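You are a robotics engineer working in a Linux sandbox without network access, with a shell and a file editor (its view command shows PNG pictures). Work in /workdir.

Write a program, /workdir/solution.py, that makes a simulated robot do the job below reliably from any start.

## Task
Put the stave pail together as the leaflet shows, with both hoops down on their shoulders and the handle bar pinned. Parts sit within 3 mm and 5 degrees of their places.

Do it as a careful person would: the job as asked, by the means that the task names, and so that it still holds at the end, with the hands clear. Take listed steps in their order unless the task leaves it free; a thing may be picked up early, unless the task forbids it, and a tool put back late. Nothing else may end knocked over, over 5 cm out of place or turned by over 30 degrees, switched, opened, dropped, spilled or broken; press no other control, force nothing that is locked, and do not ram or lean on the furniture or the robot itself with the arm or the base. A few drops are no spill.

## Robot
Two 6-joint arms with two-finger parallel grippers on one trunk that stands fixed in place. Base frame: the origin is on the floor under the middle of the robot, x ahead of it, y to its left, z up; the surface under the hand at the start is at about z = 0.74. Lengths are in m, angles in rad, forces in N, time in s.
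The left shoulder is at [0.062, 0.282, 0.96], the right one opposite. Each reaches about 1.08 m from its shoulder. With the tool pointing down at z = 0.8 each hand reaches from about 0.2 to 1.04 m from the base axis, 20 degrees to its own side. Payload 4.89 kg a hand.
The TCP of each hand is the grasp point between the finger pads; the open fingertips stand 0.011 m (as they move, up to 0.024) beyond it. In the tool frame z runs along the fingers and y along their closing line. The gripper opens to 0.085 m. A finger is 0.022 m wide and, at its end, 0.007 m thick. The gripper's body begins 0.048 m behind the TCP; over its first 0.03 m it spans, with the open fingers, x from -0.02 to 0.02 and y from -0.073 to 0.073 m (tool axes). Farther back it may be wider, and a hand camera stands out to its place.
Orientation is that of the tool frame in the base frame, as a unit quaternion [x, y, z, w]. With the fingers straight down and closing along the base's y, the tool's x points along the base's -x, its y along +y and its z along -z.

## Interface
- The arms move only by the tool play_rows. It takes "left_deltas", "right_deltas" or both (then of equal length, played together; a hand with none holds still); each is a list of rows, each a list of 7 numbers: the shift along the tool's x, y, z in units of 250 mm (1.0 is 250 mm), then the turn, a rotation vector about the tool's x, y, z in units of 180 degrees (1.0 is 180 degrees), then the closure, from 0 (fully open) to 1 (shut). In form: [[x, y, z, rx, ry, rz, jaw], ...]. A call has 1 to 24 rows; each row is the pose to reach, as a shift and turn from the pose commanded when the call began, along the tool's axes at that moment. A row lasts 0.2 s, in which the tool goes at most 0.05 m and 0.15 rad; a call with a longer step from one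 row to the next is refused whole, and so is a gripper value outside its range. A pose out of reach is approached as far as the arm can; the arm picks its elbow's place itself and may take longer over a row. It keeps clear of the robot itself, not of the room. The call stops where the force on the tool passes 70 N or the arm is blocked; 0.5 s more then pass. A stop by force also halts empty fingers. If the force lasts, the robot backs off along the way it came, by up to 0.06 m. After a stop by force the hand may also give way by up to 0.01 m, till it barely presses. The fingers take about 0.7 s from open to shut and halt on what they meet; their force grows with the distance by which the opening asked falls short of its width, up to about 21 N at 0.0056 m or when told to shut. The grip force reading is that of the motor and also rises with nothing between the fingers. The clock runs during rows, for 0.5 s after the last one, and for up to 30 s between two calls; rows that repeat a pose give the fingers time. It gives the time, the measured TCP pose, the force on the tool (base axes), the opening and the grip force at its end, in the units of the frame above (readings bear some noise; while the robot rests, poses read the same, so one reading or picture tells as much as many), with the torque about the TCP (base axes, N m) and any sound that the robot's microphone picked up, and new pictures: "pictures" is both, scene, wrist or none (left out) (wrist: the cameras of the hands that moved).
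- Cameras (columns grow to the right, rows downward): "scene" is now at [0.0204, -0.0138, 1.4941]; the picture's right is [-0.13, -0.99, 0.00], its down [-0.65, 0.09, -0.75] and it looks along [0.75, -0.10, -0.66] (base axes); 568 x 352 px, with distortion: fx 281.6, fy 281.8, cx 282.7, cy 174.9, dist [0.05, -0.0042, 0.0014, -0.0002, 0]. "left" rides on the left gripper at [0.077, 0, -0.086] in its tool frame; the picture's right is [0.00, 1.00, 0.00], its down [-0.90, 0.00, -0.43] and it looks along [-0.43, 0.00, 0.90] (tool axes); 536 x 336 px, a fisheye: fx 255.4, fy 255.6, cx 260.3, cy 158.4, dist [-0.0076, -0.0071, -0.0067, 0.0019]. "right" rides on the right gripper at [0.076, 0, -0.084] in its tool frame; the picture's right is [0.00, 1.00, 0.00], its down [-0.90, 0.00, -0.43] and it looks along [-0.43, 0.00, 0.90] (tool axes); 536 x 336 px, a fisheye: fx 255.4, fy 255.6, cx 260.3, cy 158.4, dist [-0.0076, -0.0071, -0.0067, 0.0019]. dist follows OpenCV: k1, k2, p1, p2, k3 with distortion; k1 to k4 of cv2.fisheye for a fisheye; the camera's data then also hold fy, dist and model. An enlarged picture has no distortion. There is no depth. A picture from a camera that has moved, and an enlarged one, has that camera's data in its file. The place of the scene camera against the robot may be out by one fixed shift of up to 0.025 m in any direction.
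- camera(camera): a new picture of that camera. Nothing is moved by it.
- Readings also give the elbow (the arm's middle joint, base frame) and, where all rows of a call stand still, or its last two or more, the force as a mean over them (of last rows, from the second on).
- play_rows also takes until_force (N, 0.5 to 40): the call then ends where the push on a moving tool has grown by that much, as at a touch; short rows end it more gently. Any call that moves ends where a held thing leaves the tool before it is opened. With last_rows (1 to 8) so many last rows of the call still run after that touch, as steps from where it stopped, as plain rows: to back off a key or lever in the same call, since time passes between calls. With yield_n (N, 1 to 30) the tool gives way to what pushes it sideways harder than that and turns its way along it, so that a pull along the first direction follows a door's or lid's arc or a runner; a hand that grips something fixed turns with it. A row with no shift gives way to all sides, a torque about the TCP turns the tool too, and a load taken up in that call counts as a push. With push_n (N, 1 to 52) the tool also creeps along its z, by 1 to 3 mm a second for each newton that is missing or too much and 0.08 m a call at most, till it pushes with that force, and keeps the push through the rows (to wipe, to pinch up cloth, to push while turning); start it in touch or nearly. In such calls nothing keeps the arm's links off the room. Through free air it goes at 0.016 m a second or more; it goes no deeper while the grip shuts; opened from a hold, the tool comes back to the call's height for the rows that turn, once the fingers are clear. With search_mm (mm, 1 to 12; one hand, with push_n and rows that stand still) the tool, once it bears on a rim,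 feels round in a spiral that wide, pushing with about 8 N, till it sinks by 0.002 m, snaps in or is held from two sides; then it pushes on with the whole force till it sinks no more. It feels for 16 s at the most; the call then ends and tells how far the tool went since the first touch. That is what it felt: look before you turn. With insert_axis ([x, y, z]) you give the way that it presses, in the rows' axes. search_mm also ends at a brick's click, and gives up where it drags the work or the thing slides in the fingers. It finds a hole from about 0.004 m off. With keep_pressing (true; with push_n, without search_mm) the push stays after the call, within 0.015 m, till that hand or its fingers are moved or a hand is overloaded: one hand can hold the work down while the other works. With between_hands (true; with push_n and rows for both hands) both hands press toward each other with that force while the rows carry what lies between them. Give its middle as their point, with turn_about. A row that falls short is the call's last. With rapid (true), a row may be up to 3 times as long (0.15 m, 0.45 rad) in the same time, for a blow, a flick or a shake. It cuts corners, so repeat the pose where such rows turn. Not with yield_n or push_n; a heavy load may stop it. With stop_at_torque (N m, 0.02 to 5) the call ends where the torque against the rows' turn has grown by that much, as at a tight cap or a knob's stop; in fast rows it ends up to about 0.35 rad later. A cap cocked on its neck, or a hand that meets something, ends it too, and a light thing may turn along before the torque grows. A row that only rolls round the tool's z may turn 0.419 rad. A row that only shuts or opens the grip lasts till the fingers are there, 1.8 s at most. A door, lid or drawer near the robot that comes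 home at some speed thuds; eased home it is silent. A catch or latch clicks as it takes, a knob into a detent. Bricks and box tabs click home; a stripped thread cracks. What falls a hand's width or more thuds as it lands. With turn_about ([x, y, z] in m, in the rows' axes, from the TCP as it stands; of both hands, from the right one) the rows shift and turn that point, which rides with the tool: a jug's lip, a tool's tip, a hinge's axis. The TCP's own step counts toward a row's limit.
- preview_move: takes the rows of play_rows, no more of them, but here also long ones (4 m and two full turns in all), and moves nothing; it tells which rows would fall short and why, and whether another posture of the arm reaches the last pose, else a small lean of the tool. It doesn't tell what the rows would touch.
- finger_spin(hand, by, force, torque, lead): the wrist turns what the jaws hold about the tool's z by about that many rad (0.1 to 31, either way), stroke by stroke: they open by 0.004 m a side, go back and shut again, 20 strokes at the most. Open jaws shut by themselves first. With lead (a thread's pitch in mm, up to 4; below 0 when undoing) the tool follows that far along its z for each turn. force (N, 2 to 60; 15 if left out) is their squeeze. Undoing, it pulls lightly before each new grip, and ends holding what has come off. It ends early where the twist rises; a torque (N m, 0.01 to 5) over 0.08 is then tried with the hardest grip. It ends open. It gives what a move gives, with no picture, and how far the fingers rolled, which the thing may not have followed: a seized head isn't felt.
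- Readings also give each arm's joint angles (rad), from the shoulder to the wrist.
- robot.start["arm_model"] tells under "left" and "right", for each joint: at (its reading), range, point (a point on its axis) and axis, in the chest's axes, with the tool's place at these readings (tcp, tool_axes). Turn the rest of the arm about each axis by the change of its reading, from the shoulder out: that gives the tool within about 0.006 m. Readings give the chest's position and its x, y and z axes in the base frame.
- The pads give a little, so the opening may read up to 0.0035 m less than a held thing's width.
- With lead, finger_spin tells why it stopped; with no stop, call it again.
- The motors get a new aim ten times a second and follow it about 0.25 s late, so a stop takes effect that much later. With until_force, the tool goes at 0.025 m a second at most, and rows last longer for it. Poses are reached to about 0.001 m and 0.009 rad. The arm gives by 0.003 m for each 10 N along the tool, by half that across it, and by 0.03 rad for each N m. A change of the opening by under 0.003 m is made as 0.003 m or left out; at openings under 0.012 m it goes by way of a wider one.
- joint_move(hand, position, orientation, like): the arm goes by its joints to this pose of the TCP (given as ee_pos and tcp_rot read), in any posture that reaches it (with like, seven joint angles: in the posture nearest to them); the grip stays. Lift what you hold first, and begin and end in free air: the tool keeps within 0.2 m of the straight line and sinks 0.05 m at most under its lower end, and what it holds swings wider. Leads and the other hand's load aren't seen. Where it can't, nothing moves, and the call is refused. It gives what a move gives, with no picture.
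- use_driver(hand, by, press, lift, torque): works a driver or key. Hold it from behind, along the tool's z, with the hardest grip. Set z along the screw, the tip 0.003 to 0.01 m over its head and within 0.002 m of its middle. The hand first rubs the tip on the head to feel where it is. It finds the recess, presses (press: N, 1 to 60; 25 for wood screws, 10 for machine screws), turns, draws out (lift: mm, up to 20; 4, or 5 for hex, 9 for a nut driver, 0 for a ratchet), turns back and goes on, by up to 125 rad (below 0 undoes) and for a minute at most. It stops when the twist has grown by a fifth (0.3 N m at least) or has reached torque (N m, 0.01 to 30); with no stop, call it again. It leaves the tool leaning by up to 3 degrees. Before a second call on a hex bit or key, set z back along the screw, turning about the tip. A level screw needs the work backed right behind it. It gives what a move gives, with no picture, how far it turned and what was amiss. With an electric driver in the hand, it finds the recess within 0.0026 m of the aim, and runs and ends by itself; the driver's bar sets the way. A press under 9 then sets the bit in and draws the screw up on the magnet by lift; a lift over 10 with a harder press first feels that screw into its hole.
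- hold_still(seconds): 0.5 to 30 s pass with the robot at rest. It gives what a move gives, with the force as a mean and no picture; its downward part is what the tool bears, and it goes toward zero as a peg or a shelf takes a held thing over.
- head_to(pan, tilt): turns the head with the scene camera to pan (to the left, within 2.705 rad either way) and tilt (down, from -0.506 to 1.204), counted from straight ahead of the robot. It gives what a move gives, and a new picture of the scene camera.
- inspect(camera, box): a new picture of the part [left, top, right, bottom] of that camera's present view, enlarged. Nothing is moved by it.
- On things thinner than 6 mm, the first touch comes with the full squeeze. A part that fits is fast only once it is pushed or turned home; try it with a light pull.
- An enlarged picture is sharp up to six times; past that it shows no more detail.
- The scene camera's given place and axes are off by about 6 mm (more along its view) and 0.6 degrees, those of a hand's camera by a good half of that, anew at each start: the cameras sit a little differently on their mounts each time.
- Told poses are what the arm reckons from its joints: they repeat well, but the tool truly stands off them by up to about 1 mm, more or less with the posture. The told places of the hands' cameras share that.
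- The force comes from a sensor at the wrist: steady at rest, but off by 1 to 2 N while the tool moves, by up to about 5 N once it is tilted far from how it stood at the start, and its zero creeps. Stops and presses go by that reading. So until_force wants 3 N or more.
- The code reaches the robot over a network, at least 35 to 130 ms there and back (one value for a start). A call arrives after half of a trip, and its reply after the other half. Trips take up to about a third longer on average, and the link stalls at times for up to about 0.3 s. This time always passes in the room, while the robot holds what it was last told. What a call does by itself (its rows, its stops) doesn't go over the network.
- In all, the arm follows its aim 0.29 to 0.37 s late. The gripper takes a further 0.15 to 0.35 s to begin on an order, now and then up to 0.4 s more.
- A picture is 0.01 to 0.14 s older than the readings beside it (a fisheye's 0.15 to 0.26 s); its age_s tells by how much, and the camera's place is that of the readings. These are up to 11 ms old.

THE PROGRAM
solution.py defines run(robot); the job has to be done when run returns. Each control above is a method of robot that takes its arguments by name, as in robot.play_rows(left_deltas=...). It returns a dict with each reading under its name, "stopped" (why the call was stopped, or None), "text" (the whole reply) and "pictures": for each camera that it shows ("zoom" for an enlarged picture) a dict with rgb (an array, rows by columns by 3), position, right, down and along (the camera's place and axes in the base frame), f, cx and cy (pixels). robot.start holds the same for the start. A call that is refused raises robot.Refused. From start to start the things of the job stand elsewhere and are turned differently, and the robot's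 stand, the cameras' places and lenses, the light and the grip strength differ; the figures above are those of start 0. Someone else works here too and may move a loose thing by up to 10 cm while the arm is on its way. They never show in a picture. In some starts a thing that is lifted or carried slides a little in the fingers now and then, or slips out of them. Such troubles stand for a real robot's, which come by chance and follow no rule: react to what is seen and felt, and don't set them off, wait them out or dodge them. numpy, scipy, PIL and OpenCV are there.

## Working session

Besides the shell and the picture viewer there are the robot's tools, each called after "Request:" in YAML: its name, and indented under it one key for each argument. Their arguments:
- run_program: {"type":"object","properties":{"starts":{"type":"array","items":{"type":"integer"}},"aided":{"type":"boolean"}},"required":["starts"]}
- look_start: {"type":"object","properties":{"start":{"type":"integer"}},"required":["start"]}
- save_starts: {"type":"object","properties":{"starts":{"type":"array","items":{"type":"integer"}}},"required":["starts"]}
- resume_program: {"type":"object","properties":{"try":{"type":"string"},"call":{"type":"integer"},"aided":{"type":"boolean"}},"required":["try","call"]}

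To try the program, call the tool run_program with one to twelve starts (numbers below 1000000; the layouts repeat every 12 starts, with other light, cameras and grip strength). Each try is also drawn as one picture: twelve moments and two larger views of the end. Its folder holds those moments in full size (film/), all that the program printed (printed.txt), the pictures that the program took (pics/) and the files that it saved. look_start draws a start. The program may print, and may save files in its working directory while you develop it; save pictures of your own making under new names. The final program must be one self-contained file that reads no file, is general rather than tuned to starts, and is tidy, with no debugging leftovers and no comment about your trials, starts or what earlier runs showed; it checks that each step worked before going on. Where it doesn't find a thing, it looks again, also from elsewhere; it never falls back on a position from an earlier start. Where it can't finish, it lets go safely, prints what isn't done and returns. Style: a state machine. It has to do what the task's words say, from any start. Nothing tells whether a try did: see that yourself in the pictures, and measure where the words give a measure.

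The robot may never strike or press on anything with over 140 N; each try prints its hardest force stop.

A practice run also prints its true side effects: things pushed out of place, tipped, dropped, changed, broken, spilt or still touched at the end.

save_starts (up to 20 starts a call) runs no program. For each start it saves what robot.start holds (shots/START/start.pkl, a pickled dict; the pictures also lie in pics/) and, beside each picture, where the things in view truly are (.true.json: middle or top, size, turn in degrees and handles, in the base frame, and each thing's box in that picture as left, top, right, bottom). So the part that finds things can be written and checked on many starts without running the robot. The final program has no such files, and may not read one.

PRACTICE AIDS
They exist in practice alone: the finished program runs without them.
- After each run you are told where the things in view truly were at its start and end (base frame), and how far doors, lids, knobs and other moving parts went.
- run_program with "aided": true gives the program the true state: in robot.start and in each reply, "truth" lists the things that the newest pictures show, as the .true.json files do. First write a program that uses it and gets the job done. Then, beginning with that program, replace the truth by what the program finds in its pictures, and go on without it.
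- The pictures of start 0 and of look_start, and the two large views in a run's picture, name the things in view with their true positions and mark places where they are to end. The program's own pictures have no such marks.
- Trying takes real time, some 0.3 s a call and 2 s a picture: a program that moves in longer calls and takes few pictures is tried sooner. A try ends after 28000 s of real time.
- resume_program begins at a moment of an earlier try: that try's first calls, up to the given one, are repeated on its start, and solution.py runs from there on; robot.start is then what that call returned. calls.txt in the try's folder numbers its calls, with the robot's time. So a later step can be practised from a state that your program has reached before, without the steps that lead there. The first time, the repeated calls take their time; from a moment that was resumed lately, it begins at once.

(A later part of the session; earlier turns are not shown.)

```bash
cd /workdir && sed -n 405,800p src/h_job.py
```

```text
    def loose(self, *kinds):
        return [t for t in self.world.of_kind(*kinds) if t not in self.pail.members]

    def seats(self):
        kind, free = self.pail.next_step()
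        seats = self.pail.seats(kind, free)
        if kind == "bar":
            holds = plan_holds(self.world, self.rig.arms, self.pail.parts[0], brace_grasps())
            seats = [Seat(kind, seat.way, hold.cost, hold) for seat in seats for hold in holds]
        if kind == "pin":
            eye, hole = self.rig.lens("scene").pose[:3, 3], apply(self.pail.place("pin"), PIN_SHAFT * EZ)
            sight = np.vstack([np.linspace(hole + up * EZ, eye, 150) for up in (0.0, 0.03)])
            seats = [Seat(kind, seat.way, sight=sight) for seat in seats]
        return seats

    def clearing(self, planner, *what):
        """The state that begins what the planner proposes for making room, or None."""
        plan = self.clearings < CLEARINGS and planner(self.world, self.rig.arms, *what)
        if not plan:
            return None
        self.plan, self.clearings = plan, self.clearings + 1
        return getattr(self, plan.action)

    def set_aside(self, things):
        """The state that begins to get one of the things into the open, or None."""
        self.after_parking = self.clear_site
        return self.clearing(plan_clearing, things, self.loose(*GRASPS))

    def mending(self):
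        """The state that puts right a fitted part which is off its place, or None."""
        pail = self.pail
        self.slot = max(pail.staves, key=pail.stray, default=None)
        if pail.staves and pail.stray(self.slot) > (ASTRAY if pail.between_steps else ASKEW):
            return self.spread if self.slot in LONG_SLOTS and pail.hoops else self.straighten
        self.slot = max(pail.hoops, key=pail.stray, default=None)
        if pail.hoops and pail.stray(self.slot) > ASKEW:
            return self.press_hoop
        self.slot = "bar"
        if "bar" in pail.parts and pail.shortfall(pail.parts["bar"]) > SLID:
            return self.slide_bar
        return None

    # ---- states

    def survey(self):
        rig, world = self.rig, self.world
        if self.setbacks > SETBACKS:
            return self.finish
        if world.things:
            self.go_home()
        else:
            rig.aim_head(0.8 * EX + world.table_z * EZ)
            world.table = find_table(list(rig.lenses.values()), world.table_z)
        views = []
        for aside in (0.0, -0.05):
            views += self.tour(aside)
            if not world.things:
                world.table = find_table(views, world.table_z)
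            survey = Survey(world, views, self.pail.members if self.pail else ())
            survey.update()
            if not survey.missing(*GRASPS):
                break
        if survey.missing("bottom"):
            raise Trouble("the pail's bottom is not found")
        bottom = world.of_kind("bottom")[0]
        if not self.pail or self.pail.bottom is not bottom:
            self.pail = Pail(bottom)
        self.pail.take_stock(world)
        offsets = 0.018 * np.array([0 * EX, EX, -EX, EY, -EY])
        place_camera(world, [rig.aim_head(bottom.middle)], (30, 20, 12, 8, 5, 4), offsets)
        tiles = [bottom.middle + cuboid((-0.15, 0.15), (y - 0.12, y + 0.12), (0, 0.15)) for y in (-0.25, 0, 0.25)]
        place_camera(world, [view for tile in tiles for view in rig.zoom("scene", tile)], (5, 3, 2, 1.5))
        return self.clear_site

    def clear_site(self):
        """Parts go aside that lie where the pail is to stand, or that it would hem in."""
        world, arms, pail = self.world, self.rig.arms, self.pail
        shift = np.zeros(3) if pail.parts else plan_site(world, arms, pail.bottom)
        parts = self.loose(*GRASPS)
        for part in parts:
            skin = part.skin - pail.bottom.T[:3, 3]
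            distance = np.min([np.linalg.norm((skin - t * shift)[:, :2], axis=1) for t in np.linspace(0, 1, 5)], 0)
            in_the_way = (distance < RIM + 0.008).any() if shift.any() else (distance[skin[:, 2] > RIM_TOP] < RIM).any()
            if not in_the_way and distance.min() < RIM + 0.08:
                now = plan_lift(world.changed(parts), arms, [part])
                later = plan_lift(pail.imagined(world, shift, part.kind), arms, [part])
                in_the_way = not later or (now and later.cost > now.cost + 3)
            state = in_the_way and self.set_aside([part])
            if state:
                return state
        state = shift.any() and self.clearing(plan_draw, pail.bottom, shift)
        return state or (self.inspect if pail.between_steps else self.choose)

    def draw(self):
        arm = self.plan.arm
        self.make_room(arm)
        self.take_hold(self.plan)
        self.rig.feel(arm, shifted(arm.T, self.plan.shift), force=12)
        self.release(arm)
        return self.survey

    def choose(self):
        kind, _ = self.pail.next_step()
        if not kind:
            return self.finish
        if not self.loose(kind):
            raise Trouble(f"no {NAMES[kind]} is found")
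        seats = self.seats()
        if not seats:
            raise Trouble(f"there is no way to fit the {NAMES[kind]}")
        self.plan, self.after_parking = plan_fetch(self.world, self.rig.arms, self.loose(kind), seats), None
        if self.plan:
            return self.pick
        state = self.set_aside(self.loose(kind))
        if not state:
            raise Trouble(f"no {NAMES[kind]} can be reached")
        return state

    def pick(self):
        arm, thing, grasp = self.plan.arm, self.plan.thing, self.plan.grasp
        state = thing.misses and thing.kind in STAVE_LENGTH and self.clearing(plan_drag, thing)
        if state:
            return state
        self.arm, self.retries, self.catches = arm, 0, 0
        self.make_room(arm)
        arm.opening = self.plan.opening
        T = thing.T @ grasp.T
        self.travel(arm, self.stand_off(arm, T, -T[:3, 2], (0.05, 0.08, 0.11, 0.14)))
        self.measure_loose(arm, thing)
        if np.dot(gap(thing.T @ grasp.T, T), (1, 0.02)) > 6 * MM:
            return self.clear_site
        thing.misses.append(thing.T @ grasp.T)
        self.grasp(arm, thing, grasp)
        self.rig.withdraw(arm, self.stand_off(arm, arm.T, EZ, (0.03, 0.06, 0.1, 0.14)))
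        self.measure_load(arm)
        thing.misses.clear()
        return self.park if self.after_parking else self.carry if grasp.final else self.hand_over

    def park(self):
        arm, thing = self.arm, self.arm.load
        self.make_room(arm)
        parking = plan_parking(self.world, arm, self.pail.bottom.middle)
        if not parking:
            raise Trouble(f"there is no room to set the {NAMES[thing.kind]} down")
        self.travel(arm, shifted(parking.T, 0.05 * EZ))
        self.rig.slide(arm, shifted(parking.T, 0.025 * EZ))
        self.rig.feel(arm, shifted(parking.T, -2 * MM * EZ))
        self.release(arm, 0.02)
        thing.T = shifted(thing.T, (self.world.table_z - thing.skin[:, 2].min()) * EZ)
        if self.after_parking != self.survey:
            self.measure_loose(arm, thing)
        return self.after_parking

    def drag(self):
        arm, thing = self.plan.arm, self.plan.thing
        self.make_room(arm)
        self.rig.set_jaws(arm, 0.0)
        self.travel(arm, self.stand_off(arm, self.plan.T, EZ, (0.06, 0.1, 0.14)))
        planned = thing.middle
        self.measure_loose(arm, thing)
        T = shifted(self.plan.T, thing.middle - planned)
        self.rig.slide(arm, shifted(T, 0.03 * EZ), shifted(T, 0.015 * EZ))
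        if not self.rig.feel(arm, shifted(T, (self.plan.lowest - T[2, 3]) * EZ), force=3, step=0.002):
            raise Trouble(f"the fingers do not come down on the {NAMES[thing.kind]}")
        self.rig.run(arm, straight([arm.T, shifted(arm.T, self.plan.shift)], 0.004), push_n=4)
        self.world.things.remove(thing)
        self.world.drags.append((thing.middle, self.plan.shift))
        self.rig.withdraw(arm, self.stand_off(arm, arm.T, EZ, (0.06, 0.1, 0.14)))
        return self.survey

    def hand_over(self):
        giver, taker, thing = self.arm, self.rig.other(self.arm), self.arm.load
        front = [self.world.table[0, 0], self.pail.bottom.T[1, 3], self.world.table_z]
        places = front + np.array([[x, y, z] for x, z in ((0.15, 0.28), (0.26, 0.25)) for y in (-0.17, 0.17)])
        relay = plan_relay(self.world, giver, taker, self.seats(), places)
        if not relay:
            raise Trouble(f"there is no way to hand the {NAMES[thing.kind]} over")
        self.travel(giver, giver.holding(relay.held))
        taker.opening = relay.grasp.width + 20 * MM
        self.travel(taker, backed(thing.T @ relay.grasp.T, 0.06))
        self.measure_load(giver)
        self.grasp(taker, thing, relay.grasp)
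        taker.trail, giver.load, self.arm = [], None, taker
        self.rig.set_jaws(giver, giver.width + 12 * MM)
        self.rig.withdraw(giver, backed(giver.T, 0.06))
        self.make_room(taker)
        self.measure_load(taker)
        return self.carry

    def carry(self):
        arm = self.arm
        space = Space(self.world, [arm.load])
        plan = functools.partial(plan_seat, space, arm, arm.load.shape, inv(arm.grip), arm.width, self.seats())
        seating = plan() or plan(slack=2 * MM)
        if not seating:
            raise Trouble(f"the {NAMES[arm.load.kind]} can't be fitted as it is held")
        self.slot, self.helper = seating.seat.name, seating.seat.helper
        self.way = inv(self.pail.place(self.slot)) @ seating.seat.way
        self.travel(arm, self.goal(0))
        self.measure_load(arm, with_pail=True)
        if np.dot(gap(arm.T, self.goal(0)), (1, 0.15)) > 8 * MM:
            return self.retry(f"the {NAMES[arm.load.kind]} has shifted in the hand")
        self.rig.slide(arm, self.goal(0), step=0.01)
        fittings = {"wide": self.lay_hoop, "narrow": self.lay_hoop, "bar": self.thread_bar, "pin": self.set_pin}
        return fittings.get(self.slot, self.set_stave)

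    def goal(self, k):
        return self.arm.holding(self.pail.place(self.slot) @ self.way[k])

    def set_stave(self):
        """If the stave's foot catches, the next tries feel for the groove a little farther in and out."""
        aside = PROBES[self.catches] * self.pail.place(self.slot)[:3, 1]
        self.rig.feel(self.arm, shifted(self.goal(1), aside), shifted(self.goal(2), aside - 2 * MM * EZ), force=6)
        if self.is_down():
            return self.let_go()
        self.catches += 1
        return self.retry("the stave is not down in the groove")

    def let_go(self, play=RELEASE):
        part = self.arm.load
        self.pail.parts[self.slot] = part
        self.release(self.arm, play)
        part.T = self.pail.place(self.slot) if self.slot not in ("bar", "pin") else part.T
        return self.inspect

    def inspect(self):
        """Check all that is fitted so far; the finished pail also with the arms out of the way."""
        pail = self.pail
        close = pail.points[::4] if "wide" in pail.parts else pail.landmarks("short")
        views = self.look(self.arm, close, pail.points)
        if "pin" in pail.parts:
            self.go_home()
            views += self.rig.zoom("scene", pail.points) + self.rig.zoom("scene", pail.parts["pin"].skin[::20])
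        self.measure_pail(views)
        if len(pail.parts) > self.progress:
            self.progress, self.setbacks = len(pail.parts), 0
        for part in pail.parts.values():
            if part.score < FAINT and part.visible > 90:
                raise Trouble(f"a {NAMES[part.kind]} is not in its place")
        state = self.mendings < MENDINGS and self.mending()
        self.mendings += bool(state)
        return state or self.choose

    def straighten(self):
        stave = self.pail.parts[self.slot]
        holds = plan_holds(self.world, self.rig.arms, stave, crown_grasps(stave.kind))
        if not holds:
            return self.choose
        self.arm = holds[0].arm
        self.make_room(self.arm)
        self.take_hold(holds[0])
        self.set_upright(self.arm)
        return self.let_go()

    def spread(self):
        """Under the hoops one long stave follows the other, so both are set upright together."""
        if not self.take_both(*[(self.pail.parts[slot], brace_grasps()) for slot in LONG_SLOTS]):
            return self.straighten
        for arm in self.rig.arms:
            self.set_upright(arm)
        for arm in self.rig.arms:
            self.release(arm)
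        return self.inspect

    def lay_hoop(self):
        arm = self.arm
        if self.rig.feel(arm, self.goal(1), force=5):
            return self.retry("the hoop meets the long staves")
        self.measure_load(arm, with_pail=True)
        if self.rig.feel(arm, self.goal(1), self.goal(2), force=5) and arm.T[2, 3] > self.goal(2)[2, 3] + 2 * MM:
            return self.retry("the hoop meets the short staves")
        return self.let_go(37 * MM)

    def press_hoop(self):
        """Press the high side of a hoop down with one fingertip; the other finger passes inside the pail."""
        pail, width = self.pail, 44 * MM
        radius, height = HOOPS[self.slot]
        normal = pail.parts[self.slot].T[:3, 2] * np.sign(pail.parts[self.slot].T[2, 2])
        tip = [0, radius - HOOP_WALL - APOTHEM - 0.8 * MM - width / 2, HOOP_Z[self.slot] + height - FLOOR]
        above = (STAVE_LENGTH["short"] + 0.03 - tip[2]) * EZ
        space = Space(self.world, [t for t in pail.members if t.kind != "long"])
        options, presses = [], both_ways(tip, -EZ, EY, width, 0)
        for arm, slot, press in itertools.product(self.rig.arms, FAR_SLOTS + NEAR_SLOTS, presses):
            T = pail.place(slot) @ press.T
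            if arm.reaches([T, shifted(T, above)]) and space.hand_gap(T, width) > 5 * MM:
                options.append((strain(arm.joints(T)) + 100 * pail.place(slot)[:3, 1] @ normal, arm, slot, press))
        if not options:
            return self.choose
        _, arm, slot, press = min(options, key=lambda option: option[0])
        self.arm, arm.opening = arm, width
        self.make_room(arm)
        self.travel(arm, shifted(pail.place(slot) @ press.T, above))
        self.measure_pail(self.look(arm, pail.points[::4], pail.points))
        T = pail.place(slot) @ press.T
        self.rig.feel(arm, shifted(T, above), T, force=8)
        self.rig.withdraw(arm, self.stand_off(arm, shifted(T, above), EZ, (0, 0.04, 0.08)))
        return self.inspect

    def thread_bar(self):
        arm = self.arm
        self.take_hold(self.helper)
        self.set_upright(self.helper.arm)
        self.rig.slide(arm, self.goal(1), step=0.01)
        self.measure_bar()
        start, end = (self.pail.bar_pose() @ self.way[k] for k in (1, 2))
        self.rig.slide(arm, arm.holding(start), step=0.005)
        if self.rig.feel(arm, arm.holding(end @ pose(-7 * MM * EX)), force=9 + 2 * self.retries):
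            return self.retry("the handle bar sticks")
        return self.seat_bar

    def seat_bar(self):
        """Push the bar on till its head bears on the braced stave."""
        arm, helper, bar = self.arm, self.rig.other(self.arm), self.arm.load
        for force in (6, 12):
            self.rig.feel(arm, shifted(arm.T, 0.013 * bar.T[:3, 0]), force=force, step=1.2 * MM)
            self.measure_bar()
            if self.pail.shortfall(bar) < 0.5 * MM:
                self.let_go()
                self.set_upright(helper)
                self.release(helper)
                return self.inspect
        return self.retry("the handle bar stops short")

    def slide_bar(self):
        """Push a bar home that has slid back. The staves would lean along with it, so the left one is braced."""
        bar, midway = self.pail.parts["bar"], [grasp for grasp in GRASPS["bar"] if not grasp.final]
        hands = self.take_both((self.pail.parts[0], brace_grasps()), (bar, midway))
        if not hands:
            return self.choose
        helper, arm = hands
        self.set_upright(helper)
        shift = (self.pail.shortfall(bar) + BAR_PLAY) * bar.T[:3, 0]
        self.rig.feel(arm, shifted(arm.T, shift), force=6, step=1.2 * MM)
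        self.release(arm)
        self.release(helper)
        return self.inspect

    def set_pin(self):
        arm = self.arm
        self.rig.slide(arm, self.goal(1), step=0.01)
        self.measure_load(arm, with_pail=True)
        self.rig.slide(arm, self.goal(1), step=0.005)
        self.rig.feel(arm, shifted(self.goal(2), -1 * MM * EZ), force=5 + self.retries, step=0.003)
        self.measure_load(arm, with_pail=True)
        return self.let_go() if self.is_down() else self.retry("the pin is not down in its hole")

    def recover(self):
        """Back out the way the hands came, let go of the pail, and put down what is still held."""
        members = self.pail.members if self.pail else []
        for arm in sorted(self.rig.arms, key=lambda arm: (arm.load is not None) + (arm.load in members)):
            if arm.load in members:
                self.release(arm)
            elif arm.trail:
                self.rig.withdraw(arm, *arm.trail[::-1])
        for arm in self.rig.arms:
            if arm.load and (self.find_load(arm, self.look(arm, arm.load.skin[::20])) or arm.width > 4 * MM):
                self.arm, self.after_parking = arm, self.survey
                return self.park
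            if arm.load:
                self.world.things.remove(arm.load)
                arm.load = None
        return self.survey

    def finish(self):
        self.go_home()
        return self.report()

    def abandon(self):
        """Lower what is held till it rests, let go and rise."""
        for arm in self.rig.arms:
            with contextlib.suppress(Trouble):
                if arm.load:
                    self.rig.feel(arm, shifted(arm.T, (self.world.table_z - arm.load.skin[:, 2].min()) * EZ))
                    self.rig.set_jaws(arm, arm.width + RELEASE)
                self.rig.feel(arm, shifted(arm.T, max(0.0, self.world.table_z + TALLEST - arm.T[2, 3]) * EZ), force=10)
        return self.report()

    def report(self):
        parts = self.pail.parts if self.pail else {}
        missing = [NAMES[kind] for kind, slots in STEPS for slot in slots if slot not in parts]
        askew = [NAMES[part.kind] for slot, part in parts.items() if self.pail.stray(slot) > ASKEW]
        if missing or askew:
            print(f"Not done. Not fitted: {', '.join(missing) or 'none'}. Askew: {', '.join(askew) or 'none'}.")
        else:
            print("The pail is together.")


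def run(robot):
    Job(robot).run()
```

```bash
cd /workdir && ls runs/057_start98 runs/057_start98/film; tail -90 runs/057_start98/calls.txt | cut -c1-220; cat dev/unaided.py
```

```text
runs/057_start98:
calls.txt
film
film.png
pics
printed.txt
solution.py

runs/057_start98/film:
00_0s.png
01_27s.png
02_65s.png
03_137s.png
04_197s.png
05_275s.png
06_383s.png
07_505s.png
08_667s.png
09_827s.png
10_969s.png
11_1090s.png
681 972.5 s inspect
682 972.6 s inspect
683 972.7 s inspect
684 975.6 s play_rows
685 977.3 s play_rows
686 978.6 s play_rows
687 978.7 s inspect
688 978.8 s inspect
689 978.9 s inspect
690 984.9 s play_rows
691 989.0 s play_rows
692 989.1 s inspect
693 989.2 s inspect
694 989.3 s inspect
695 990.9 s play_rows
696 992.8 s play_rows
697 995.1 s play_rows
698 996.4 s play_rows
699 996.5 s inspect
700 996.6 s inspect
701 996.7 s inspect
702 1000.8 s play_rows
703 1000.9 s inspect
704 1001.0 s inspect
705 1001.0 s inspect
706 1002.8 s play_rows
707 1007.3 s play_rows
708 1007.4 s inspect
709 1007.5 s inspect
710 1007.6 s inspect
711 1010.0 s play_rows
712 1011.9 s play_rows
713 1014.2 s play_rows
714 1015.4 s play_rows
715 1016.7 s play_rows
716 1016.8 s inspect
717 1016.9 s inspect
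718 1017.0 s inspect
719 1018.5 s play_rows
720 1024.0 s play_rows
721 1027.2 s play_rows
722 1030.0 s play_rows
723 1030.1 s inspect
724 1030.2 s inspect
725 1030.2 s inspect
726 1032.2 s play_rows
727 1033.5 s play_rows
728 1034.5 s play_rows
729 1036.2 s play_rows
730 1037.5 s play_rows
731 1037.9 s inspect
732 1038.0 s inspect
733 1038.0 s inspect
734 1044.4 s play_rows
735 1050.4 s play_rows
736 1053.1 s play_rows
737 1053.4 s inspect
738 1053.5 s inspect
739 1053.6 s inspect
740 1055.3 s play_rows
741 1057.2 s play_rows
742 1058.8 s play_rows
743 1060.1 s play_rows
744 1060.2 s inspect
745 1060.3 s inspect
746 1060.4 s inspect
747 1066.5 s play_rows
748 1069.4 s play_rows
749 1069.5 s inspect
750 1069.5 s inspect
751 1069.7 s inspect
752 1071.3 s play_rows
753 1072.6 s play_rows
754 1072.7 s inspect
755 1072.8 s inspect
756 1072.8 s inspect
757 1074.5 s play_rows
758 1077.6 s play_rows
759 1077.7 s inspect
760 1077.8 s inspect
761 1077.9 s inspect
762 1079.8 s play_rows
763 1081.3 s play_rows
764 1081.4 s inspect
765 1081.5 s inspect
766 1081.6 s inspect
767 1085.6 s play_rows
768 1085.7 s inspect
769 1085.8 s inspect
770 1089.8 s play_rows
"""Views of an unaided try, rebuilt from its saved pictures."""
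import sys; sys.path.insert(0,'/workdir/dev')
from devrun import *
from common import draw, save
import json
from PIL import Image
class Fake:
    Refused=RuntimeError
    def __init__(s,start): s.start=pickle.load(open(f'/workdir/shots/{start}/start.pkl','rb'))
def pics(run,a,b):
    fs=sorted((int(os.path.basename(p).split('_')[0]),p) for p in glob.glob(f'/workdir/runs/{run}/pics/*.png'))
    return [(n,p) for n,p in fs if a<=n<=b]
def tour_views(run,a,b):
    rig=Rig(Fake(int(run.split('start')[1]))); out=[]
    for n,p in pics(run,a,b):
        cam=p.split('_')[-1][:-4]
        if cam not in('left','right'): continue
        pic=json.load(open(p[:-3]+'json')); pic['rgb']=np.array(Image.open(p).convert('RGB'))
        for arm in rig.arms:
            arm.T=View(pic,None).told@inv(rig.lens_poses[cam]) if arm.side==cam else home_pose(arm)
            arm.width=OPEN; arm.balls=arm_balls(arm.kin.forward(arm.joints(arm.T))[1])[0]
        v=rig.view(cam,pic); v.n=n; out.append(v)
    return rig,out
```

```bash
cd /workdir && cat dev/devrun.py; cat dev/fresh.py
```

```text
"""Dev harness: logs, checkpoints for resume_program, oracle survey."""
import os
for _k in('OMP_NUM_THREADS','OPENBLAS_NUM_THREADS'): os.environ[_k]='1'
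import sys, os, time, pickle, traceback, glob, importlib
sys.path.insert(0,'/workdir/src'); sys.path.insert(0,'/workdir/dev')
import h_job, d_fit, e_motion
from h_job import *
np.set_printoptions(precision=4,suppress=True,linewidth=200)
LOG=None; T0=time.process_time()
def log(*a):
    global LOG
    if LOG is None: LOG=open('log.txt','a')
    print(*a,file=LOG,flush=True)
class Proxy:
    def __init__(s,robot,n=0): s.r=robot; s.n=n; s.start=robot.start; s.Refused=robot.Refused; s.clock=0; s.truth=None; s.last=None
    def __getattr__(s,name):
        if name.startswith('__'): raise AttributeError(name)
        f=getattr(s.r,name)
        def call(**k):
            s.n+=1; r=f(**k); s.clock=r.get('clock',s.clock)
            if r.get('truth'): s.truth=r['truth']
            if 'clock' in r: s.last=r
            if r.get('stopped'):
                h='left' if 'left_deltas' in k else 'right'
                log('   stop',s.n,r['stopped'][:150].replace('the force on the tool changed by as much as was asked','touch')[:90],h[0],np.round(r[h+'_force'],1),np.round(r[h+'_ee_pos'],4))
            if name=='play_rows':
                h='left' if 'left_deltas' in k else 'right'; rows=k[h+'_deltas']
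                if len(rows)==2 and rows[0][6]==1 and abs(rows[0][0])+abs(rows[0][2])<1e-9: log('   closed',s.n,round(r[h+'_gripper_width']*1000,1),np.round(r[h+'_force'],1))
            snd=[l for l in r['text'].split('\n') if 'sound' in l or 'heard' in l or 'microphone' in l]
            if snd: log('   SOUND',s.n,snd)
            return r
        return call
def slim(v):
    import copy
    w=copy.copy(v); w.cache={k:x for k,x in v.cache.items() if k=='gain'}; return w
View.__getstate__=lambda s:{**s.__dict__,'cache':{k:x for k,x in s.cache.items() if k=='gain'}}
def _thing_state(s): return {**s.__dict__,'shape':None if s.kind in SHAPES else s.shape}
def _thing_set(s,d): s.__dict__.update(d); s.shape=s.shape or SHAPES[s.kind]
Thing.__getstate__=_thing_state; Thing.__setstate__=_thing_set
Rig.__getstate__=lambda s:{**s.__dict__,'robot':None}
def mm(d): return (np.asarray(d)*1000).round(1)
def install(job):
    """log every adjust with pictures"""
    orig=d_fit.adjust
    def adj(unknowns,views,others=(),*a,**k):
        if not job.verbose: return orig(unknowns,views,others,*a,**k)
        n=job.rig.robot.n
        pickle.dump((unknowns,views,list(others),a,k),open(f'adj_{n:04d}.pkl','wb'))
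        r=orig(unknowns,views,others,*a,**k)
        log(f'   adj {n}',len(views),'views',' | '.join(f'{u.things[0].kind} {mm(twist(u.start,u.pivot))} s={u.things[0].score:.2f} v={u.things[0].visible:.0f}' for u in unknowns[:3]))
        return r
    h_job.adjust=adj
    upd=Survey.update
    def update(s):
        pickle.dump((s.world,s.views,s.joined),open(f'survey_{job.rig.robot.n:04d}.pkl','wb')); upd(s)
    Survey.update=update
def compare(job):
    tr=job.rig.robot.truth
    if not tr: return
    K={'pail bottom':'bottom','short stave':'short','long stave':'long','wide hoop':'wide','narrow hoop':'narrow','handle bar':'bar'}; out=[]
    for t in tr:
        if t['name'] not in K: continue
        c=job.world.of_kind(K[t['name']]); e=min([np.linalg.norm(x.middle-t['centre']) for x in c]+[9])
        if e>0.003: out.append((K[t['name']],t['centre'],t['tilt'],round(e*1000)))
    if out: log('   OFF',out)
class DevJob(Job):
    verbose=True; most=7
    def retry(s,reason):
        log(f'!! retry [{s.rig.robot.n}] {reason}', s.arm.load and mm(twist(s.pail.place(s.slot)@s.way[0 if 'shifted' in reason else -1],s.arm.load.T))); return Job.retry(s,reason)
    def is_down(s):
        r=Job.is_down(s); log('   down',r,mm(twist(s.pail.place(s.slot),s.arm.load.T))); return r
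    def step(s,state):
        r=s.rig.robot
        pickle.dump((s,state.__name__),open(f'ck_{r.n:04d}.pkl','wb'))
        extra=''; n=state.__name__
        if n=='pick': p=s.plan; extra=f'{p.arm.side} {p.thing.kind} {p.thing.middle.round(3)} final={p.grasp.final} cost={p.cost:.1f} along={p.grasp.T[:3,2].round(2)} closing={p.grasp.T[:3,1].round(2)} z={p.grasp.T[2,3]*1000:.0f} open={p.opening*1000:.0f} park={bool(s.after_parking)}'
        if n in('drag','draw'): p=s.plan; extra=f'{p.arm.side} {p.thing.kind} {p.thing.middle.round(3)} shift={mm(p.shift)} cost={p.cost:.1f}'
        if n.startswith(('set_','straighten')): extra=f'slot {s.slot}'
        log(f'[{r.n}] t={r.clock:.0f} cpu={time.process_time()-T0:.0f} {n} {extra}')
        try: nxt=state()
        except Trouble as t:
            log(f'!! TROUBLE [{r.n}] {n}: {t}',[round(a.width*1000,1) for a in s.rig.arms]); compare(s); nxt=s.setback(state,t); s.ntr=getattr(s,'ntr',0)+1
            if s.ntr>=s.most: log('GIVE UP'); return None
        if n=='survey': log('   found',{k:[round(float(t.score),2) for t in s.world.of_kind(k)] for k in COUNTS},len(s.world.clutter),s.pail and list(s.pail.parts),mm(twist(np.eye(4),s.rig.mounts['scene'].T))); compare(s)
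        if n=='inspect': log('   stray',{k:round(float(s.pail.stray(k))*1000,1) for k in s.pail.parts},'min score',min([(round(float(v.score),2),round(v.visible),str(k)) for k,v in s.pail.parts.items() if v.visible>30]+[(1,)]),{k:round(float(v.score),2) for k,v in s.pail.parts.items() if k not in s.pail.staves}); compare(s)
        if r.truth and n=='inspect' and len(s.pail.parts)>12: log('   truth',[(t['name'][:4],t['centre'],t['tilt']) for t in r.truth if t['name'] in('long stave','pail bottom','handle bar','wide hoop','narrow hoop') and np.linalg.norm(np.array(t['centre'][:2])-s.pail.bottom.middle[:2])<0.09])
        return nxt
def resume(robot,run,call,cls=DevJob):
    job,name=pickle.load(open(f'/workdir/runs/{run}/ck_{call:04d}.pkl','rb'))
    job.__class__=cls; job.rig.robot=Proxy(robot,call)
    return job,getattr(job,name)
def drive(job,state,until=None):
    install(job)
    try:
        while state and not (until and until(job,state)): state=job.step(state)
    except Exception: log(traceback.format_exc()); print(traceback.format_exc()[-300:]); return
    log('END',job.rig.robot.clock)
def fresh(robot,until=None):
    job=DevJob(Proxy(robot)); drive(job,job.survey,until)
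def midway(robot,layout,bottom=None,count=0,until=None):
    """a new job that begins in the middle of an earlier try"""
    p=Proxy(robot); st=dict(p.hold_still(seconds=0.5)); st['pictures']={c:p.camera(camera=c)['pictures'][c] for c in('left','right','scene')}
    log('arm_model' in robot.start)
    st['arm_model']=robot.start.get('arm_model') or pickle.load(open(f'/workdir/shots/{layout}/start.pkl','rb'))['arm_model']
    p.start=st; job=DevJob(p)
    if bottom:
        w=job.world; job.pail=P=Pail(Thing('bottom',pose([bottom[0],bottom[1],0.74],rot(math.radians(bottom[2])*EZ))))
        for k,sl in [(k,sl) for k,slots in STEPS for sl in slots][:count]: P.parts[sl]=Thing(k,P.place(sl))
        w.things=P.members; w.table=pickle.load(open(f'/workdir/dev/found{layout}.pkl','rb'))[0]
    drive(job,job.survey,until)
import sys
sys.path.insert(0,'/workdir/dev')
from devrun import *
def run(robot): fresh(robot)
```

```bash
cd /workdir && cat dev/zs.py; ls runs/057_start98/pics | grep png | tail -62 | tr '\n' ' '; cat runs/057_start98/pics/820_zoom.json
```

```text
"""zs.py RUN first last [H] [pick]: enlarged pictures by file number; pick = which of each triple (e.g. 01)"""
import sys,glob,cv2,numpy as np
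run,a,b=sys.argv[1],int(sys.argv[2]),int(sys.argv[3]); H=int(sys.argv[4]) if len(sys.argv)>4 else 260; pick=sys.argv[5] if len(sys.argv)>5 else '012'
fs=sorted((int(p.split('/')[-1].split('_')[0]),p) for p in glob.glob(f'/workdir/runs/{run}/pics/*_zoom.png'))
fs=[(n,p) for n,p in fs if a<=n<=b]; out=[];k=0;prev=-9
for n,p in fs:
    k=k+1 if n==prev+1 and k<2 else 0; prev=n
    if str(k) in pick:
        i=cv2.imread(p); i=cv2.resize(i,(i.shape[1]*H//i.shape[0],H),interpolation=cv2.INTER_AREA); cv2.putText(i,str(n),(3,14),0,0.5,(0,255,255),1); out.append(i)
rows=[[]]
for im in out:
    if sum(i.shape[1] for i in rows[-1])+im.shape[1]>1750 and rows[-1]: rows.append([])
    rows[-1].append(im)
rows=[np.hstack(r) for r in rows]; w=max(r.shape[1] for r in rows)
cv2.imwrite('/workdir/v/a.png',np.vstack([np.pad(r,((0,0),(0,w-r.shape[1]),(0,0))) for r in rows]))
697_zoom.png 698_zoom.png 699_zoom.png 709_zoom.png 710_zoom.png 711_zoom.png 714_zoom.png 715_zoom.png 716_zoom.png 721_zoom.png 722_zoom.png 723_zoom.png 725_zoom.png 726_zoom.png 727_zoom.png 731_zoom.png 732_zoom.png 733_zoom.png 737_zoom.png 738_zoom.png 739_zoom.png 742_zoom.png 743_zoom.png 744_zoom.png 749_zoom.png 750_zoom.png 751_zoom.png 753_zoom.png 754_zoom.png 755_zoom.png 758_zoom.png 759_zoom.png 760_zoom.png 766_zoom.png 767_zoom.png 768_zoom.png 774_zoom.png 775_zoom.png 776_zoom.png 782_zoom.png 783_zoom.png 784_zoom.png 788_zoom.png 789_zoom.png 790_zoom.png 795_zoom.png 796_zoom.png 797_zoom.png 800_zoom.png 801_zoom.png 802_zoom.png 805_zoom.png 806_zoom.png 807_zoom.png 810_zoom.png 811_zoom.png 812_zoom.png 816_zoom.png 817_zoom.png 818_zoom.png 820_zoom.png 821_zoom.png {"position": [0.0138, 0.0138, 1.4838], "right": [0.1361, -0.9907, 0.0], "down": [-0.7239, -0.0995, -0.6827], "along": [0.6764,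 0.0929, -0.7307], "f": 1241.5, "cx": 282.1, "cy": 239.3, "age_s": 0.043}
```

View /workdir/runs/057_start98/film.png

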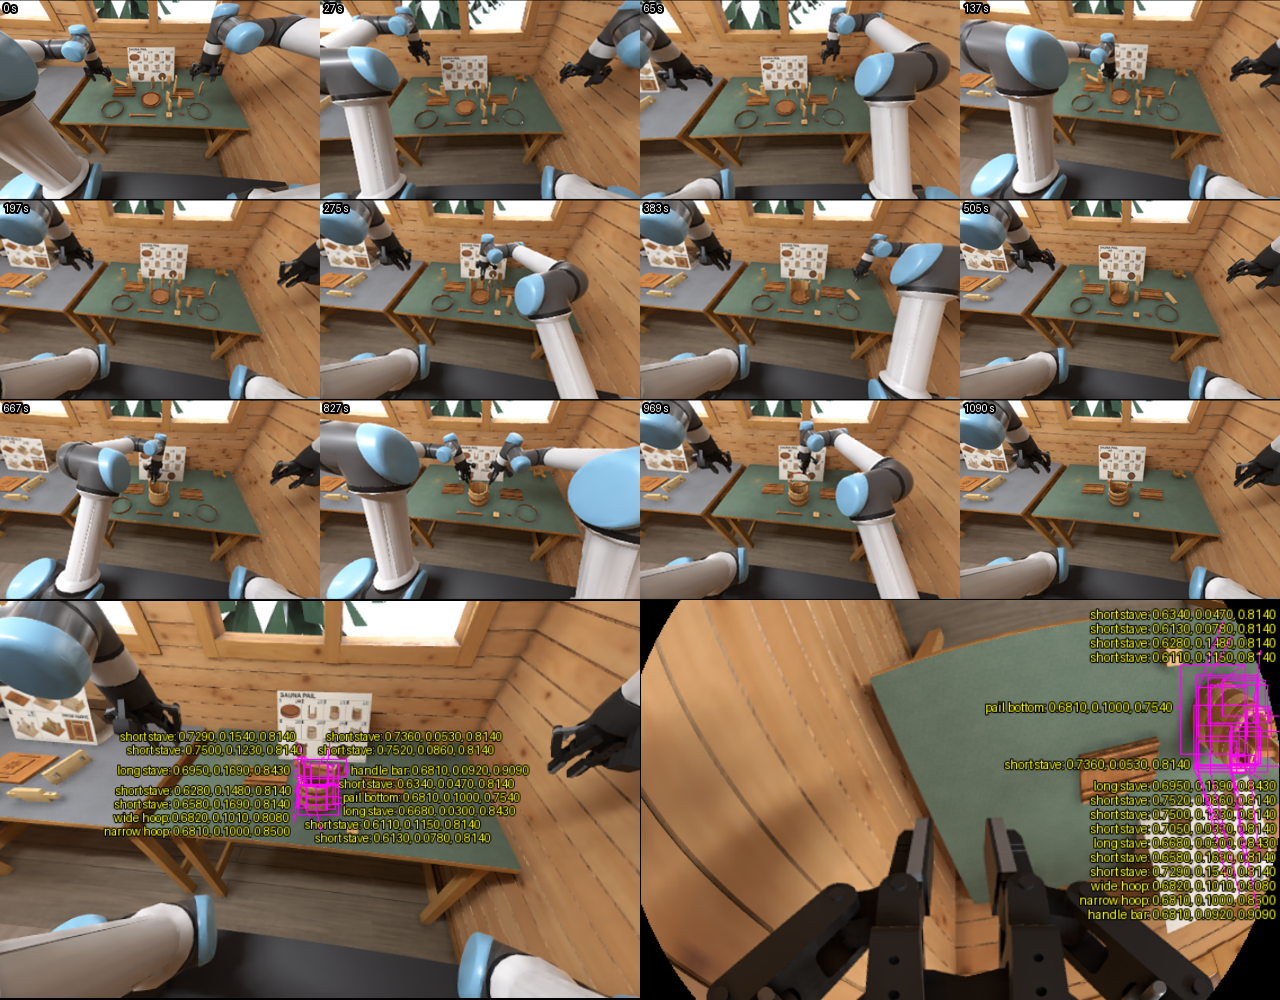

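```bash
cd /workdir && python dev/zs.py 057_start98 730 821 330 1
```

```text
(no output)
```

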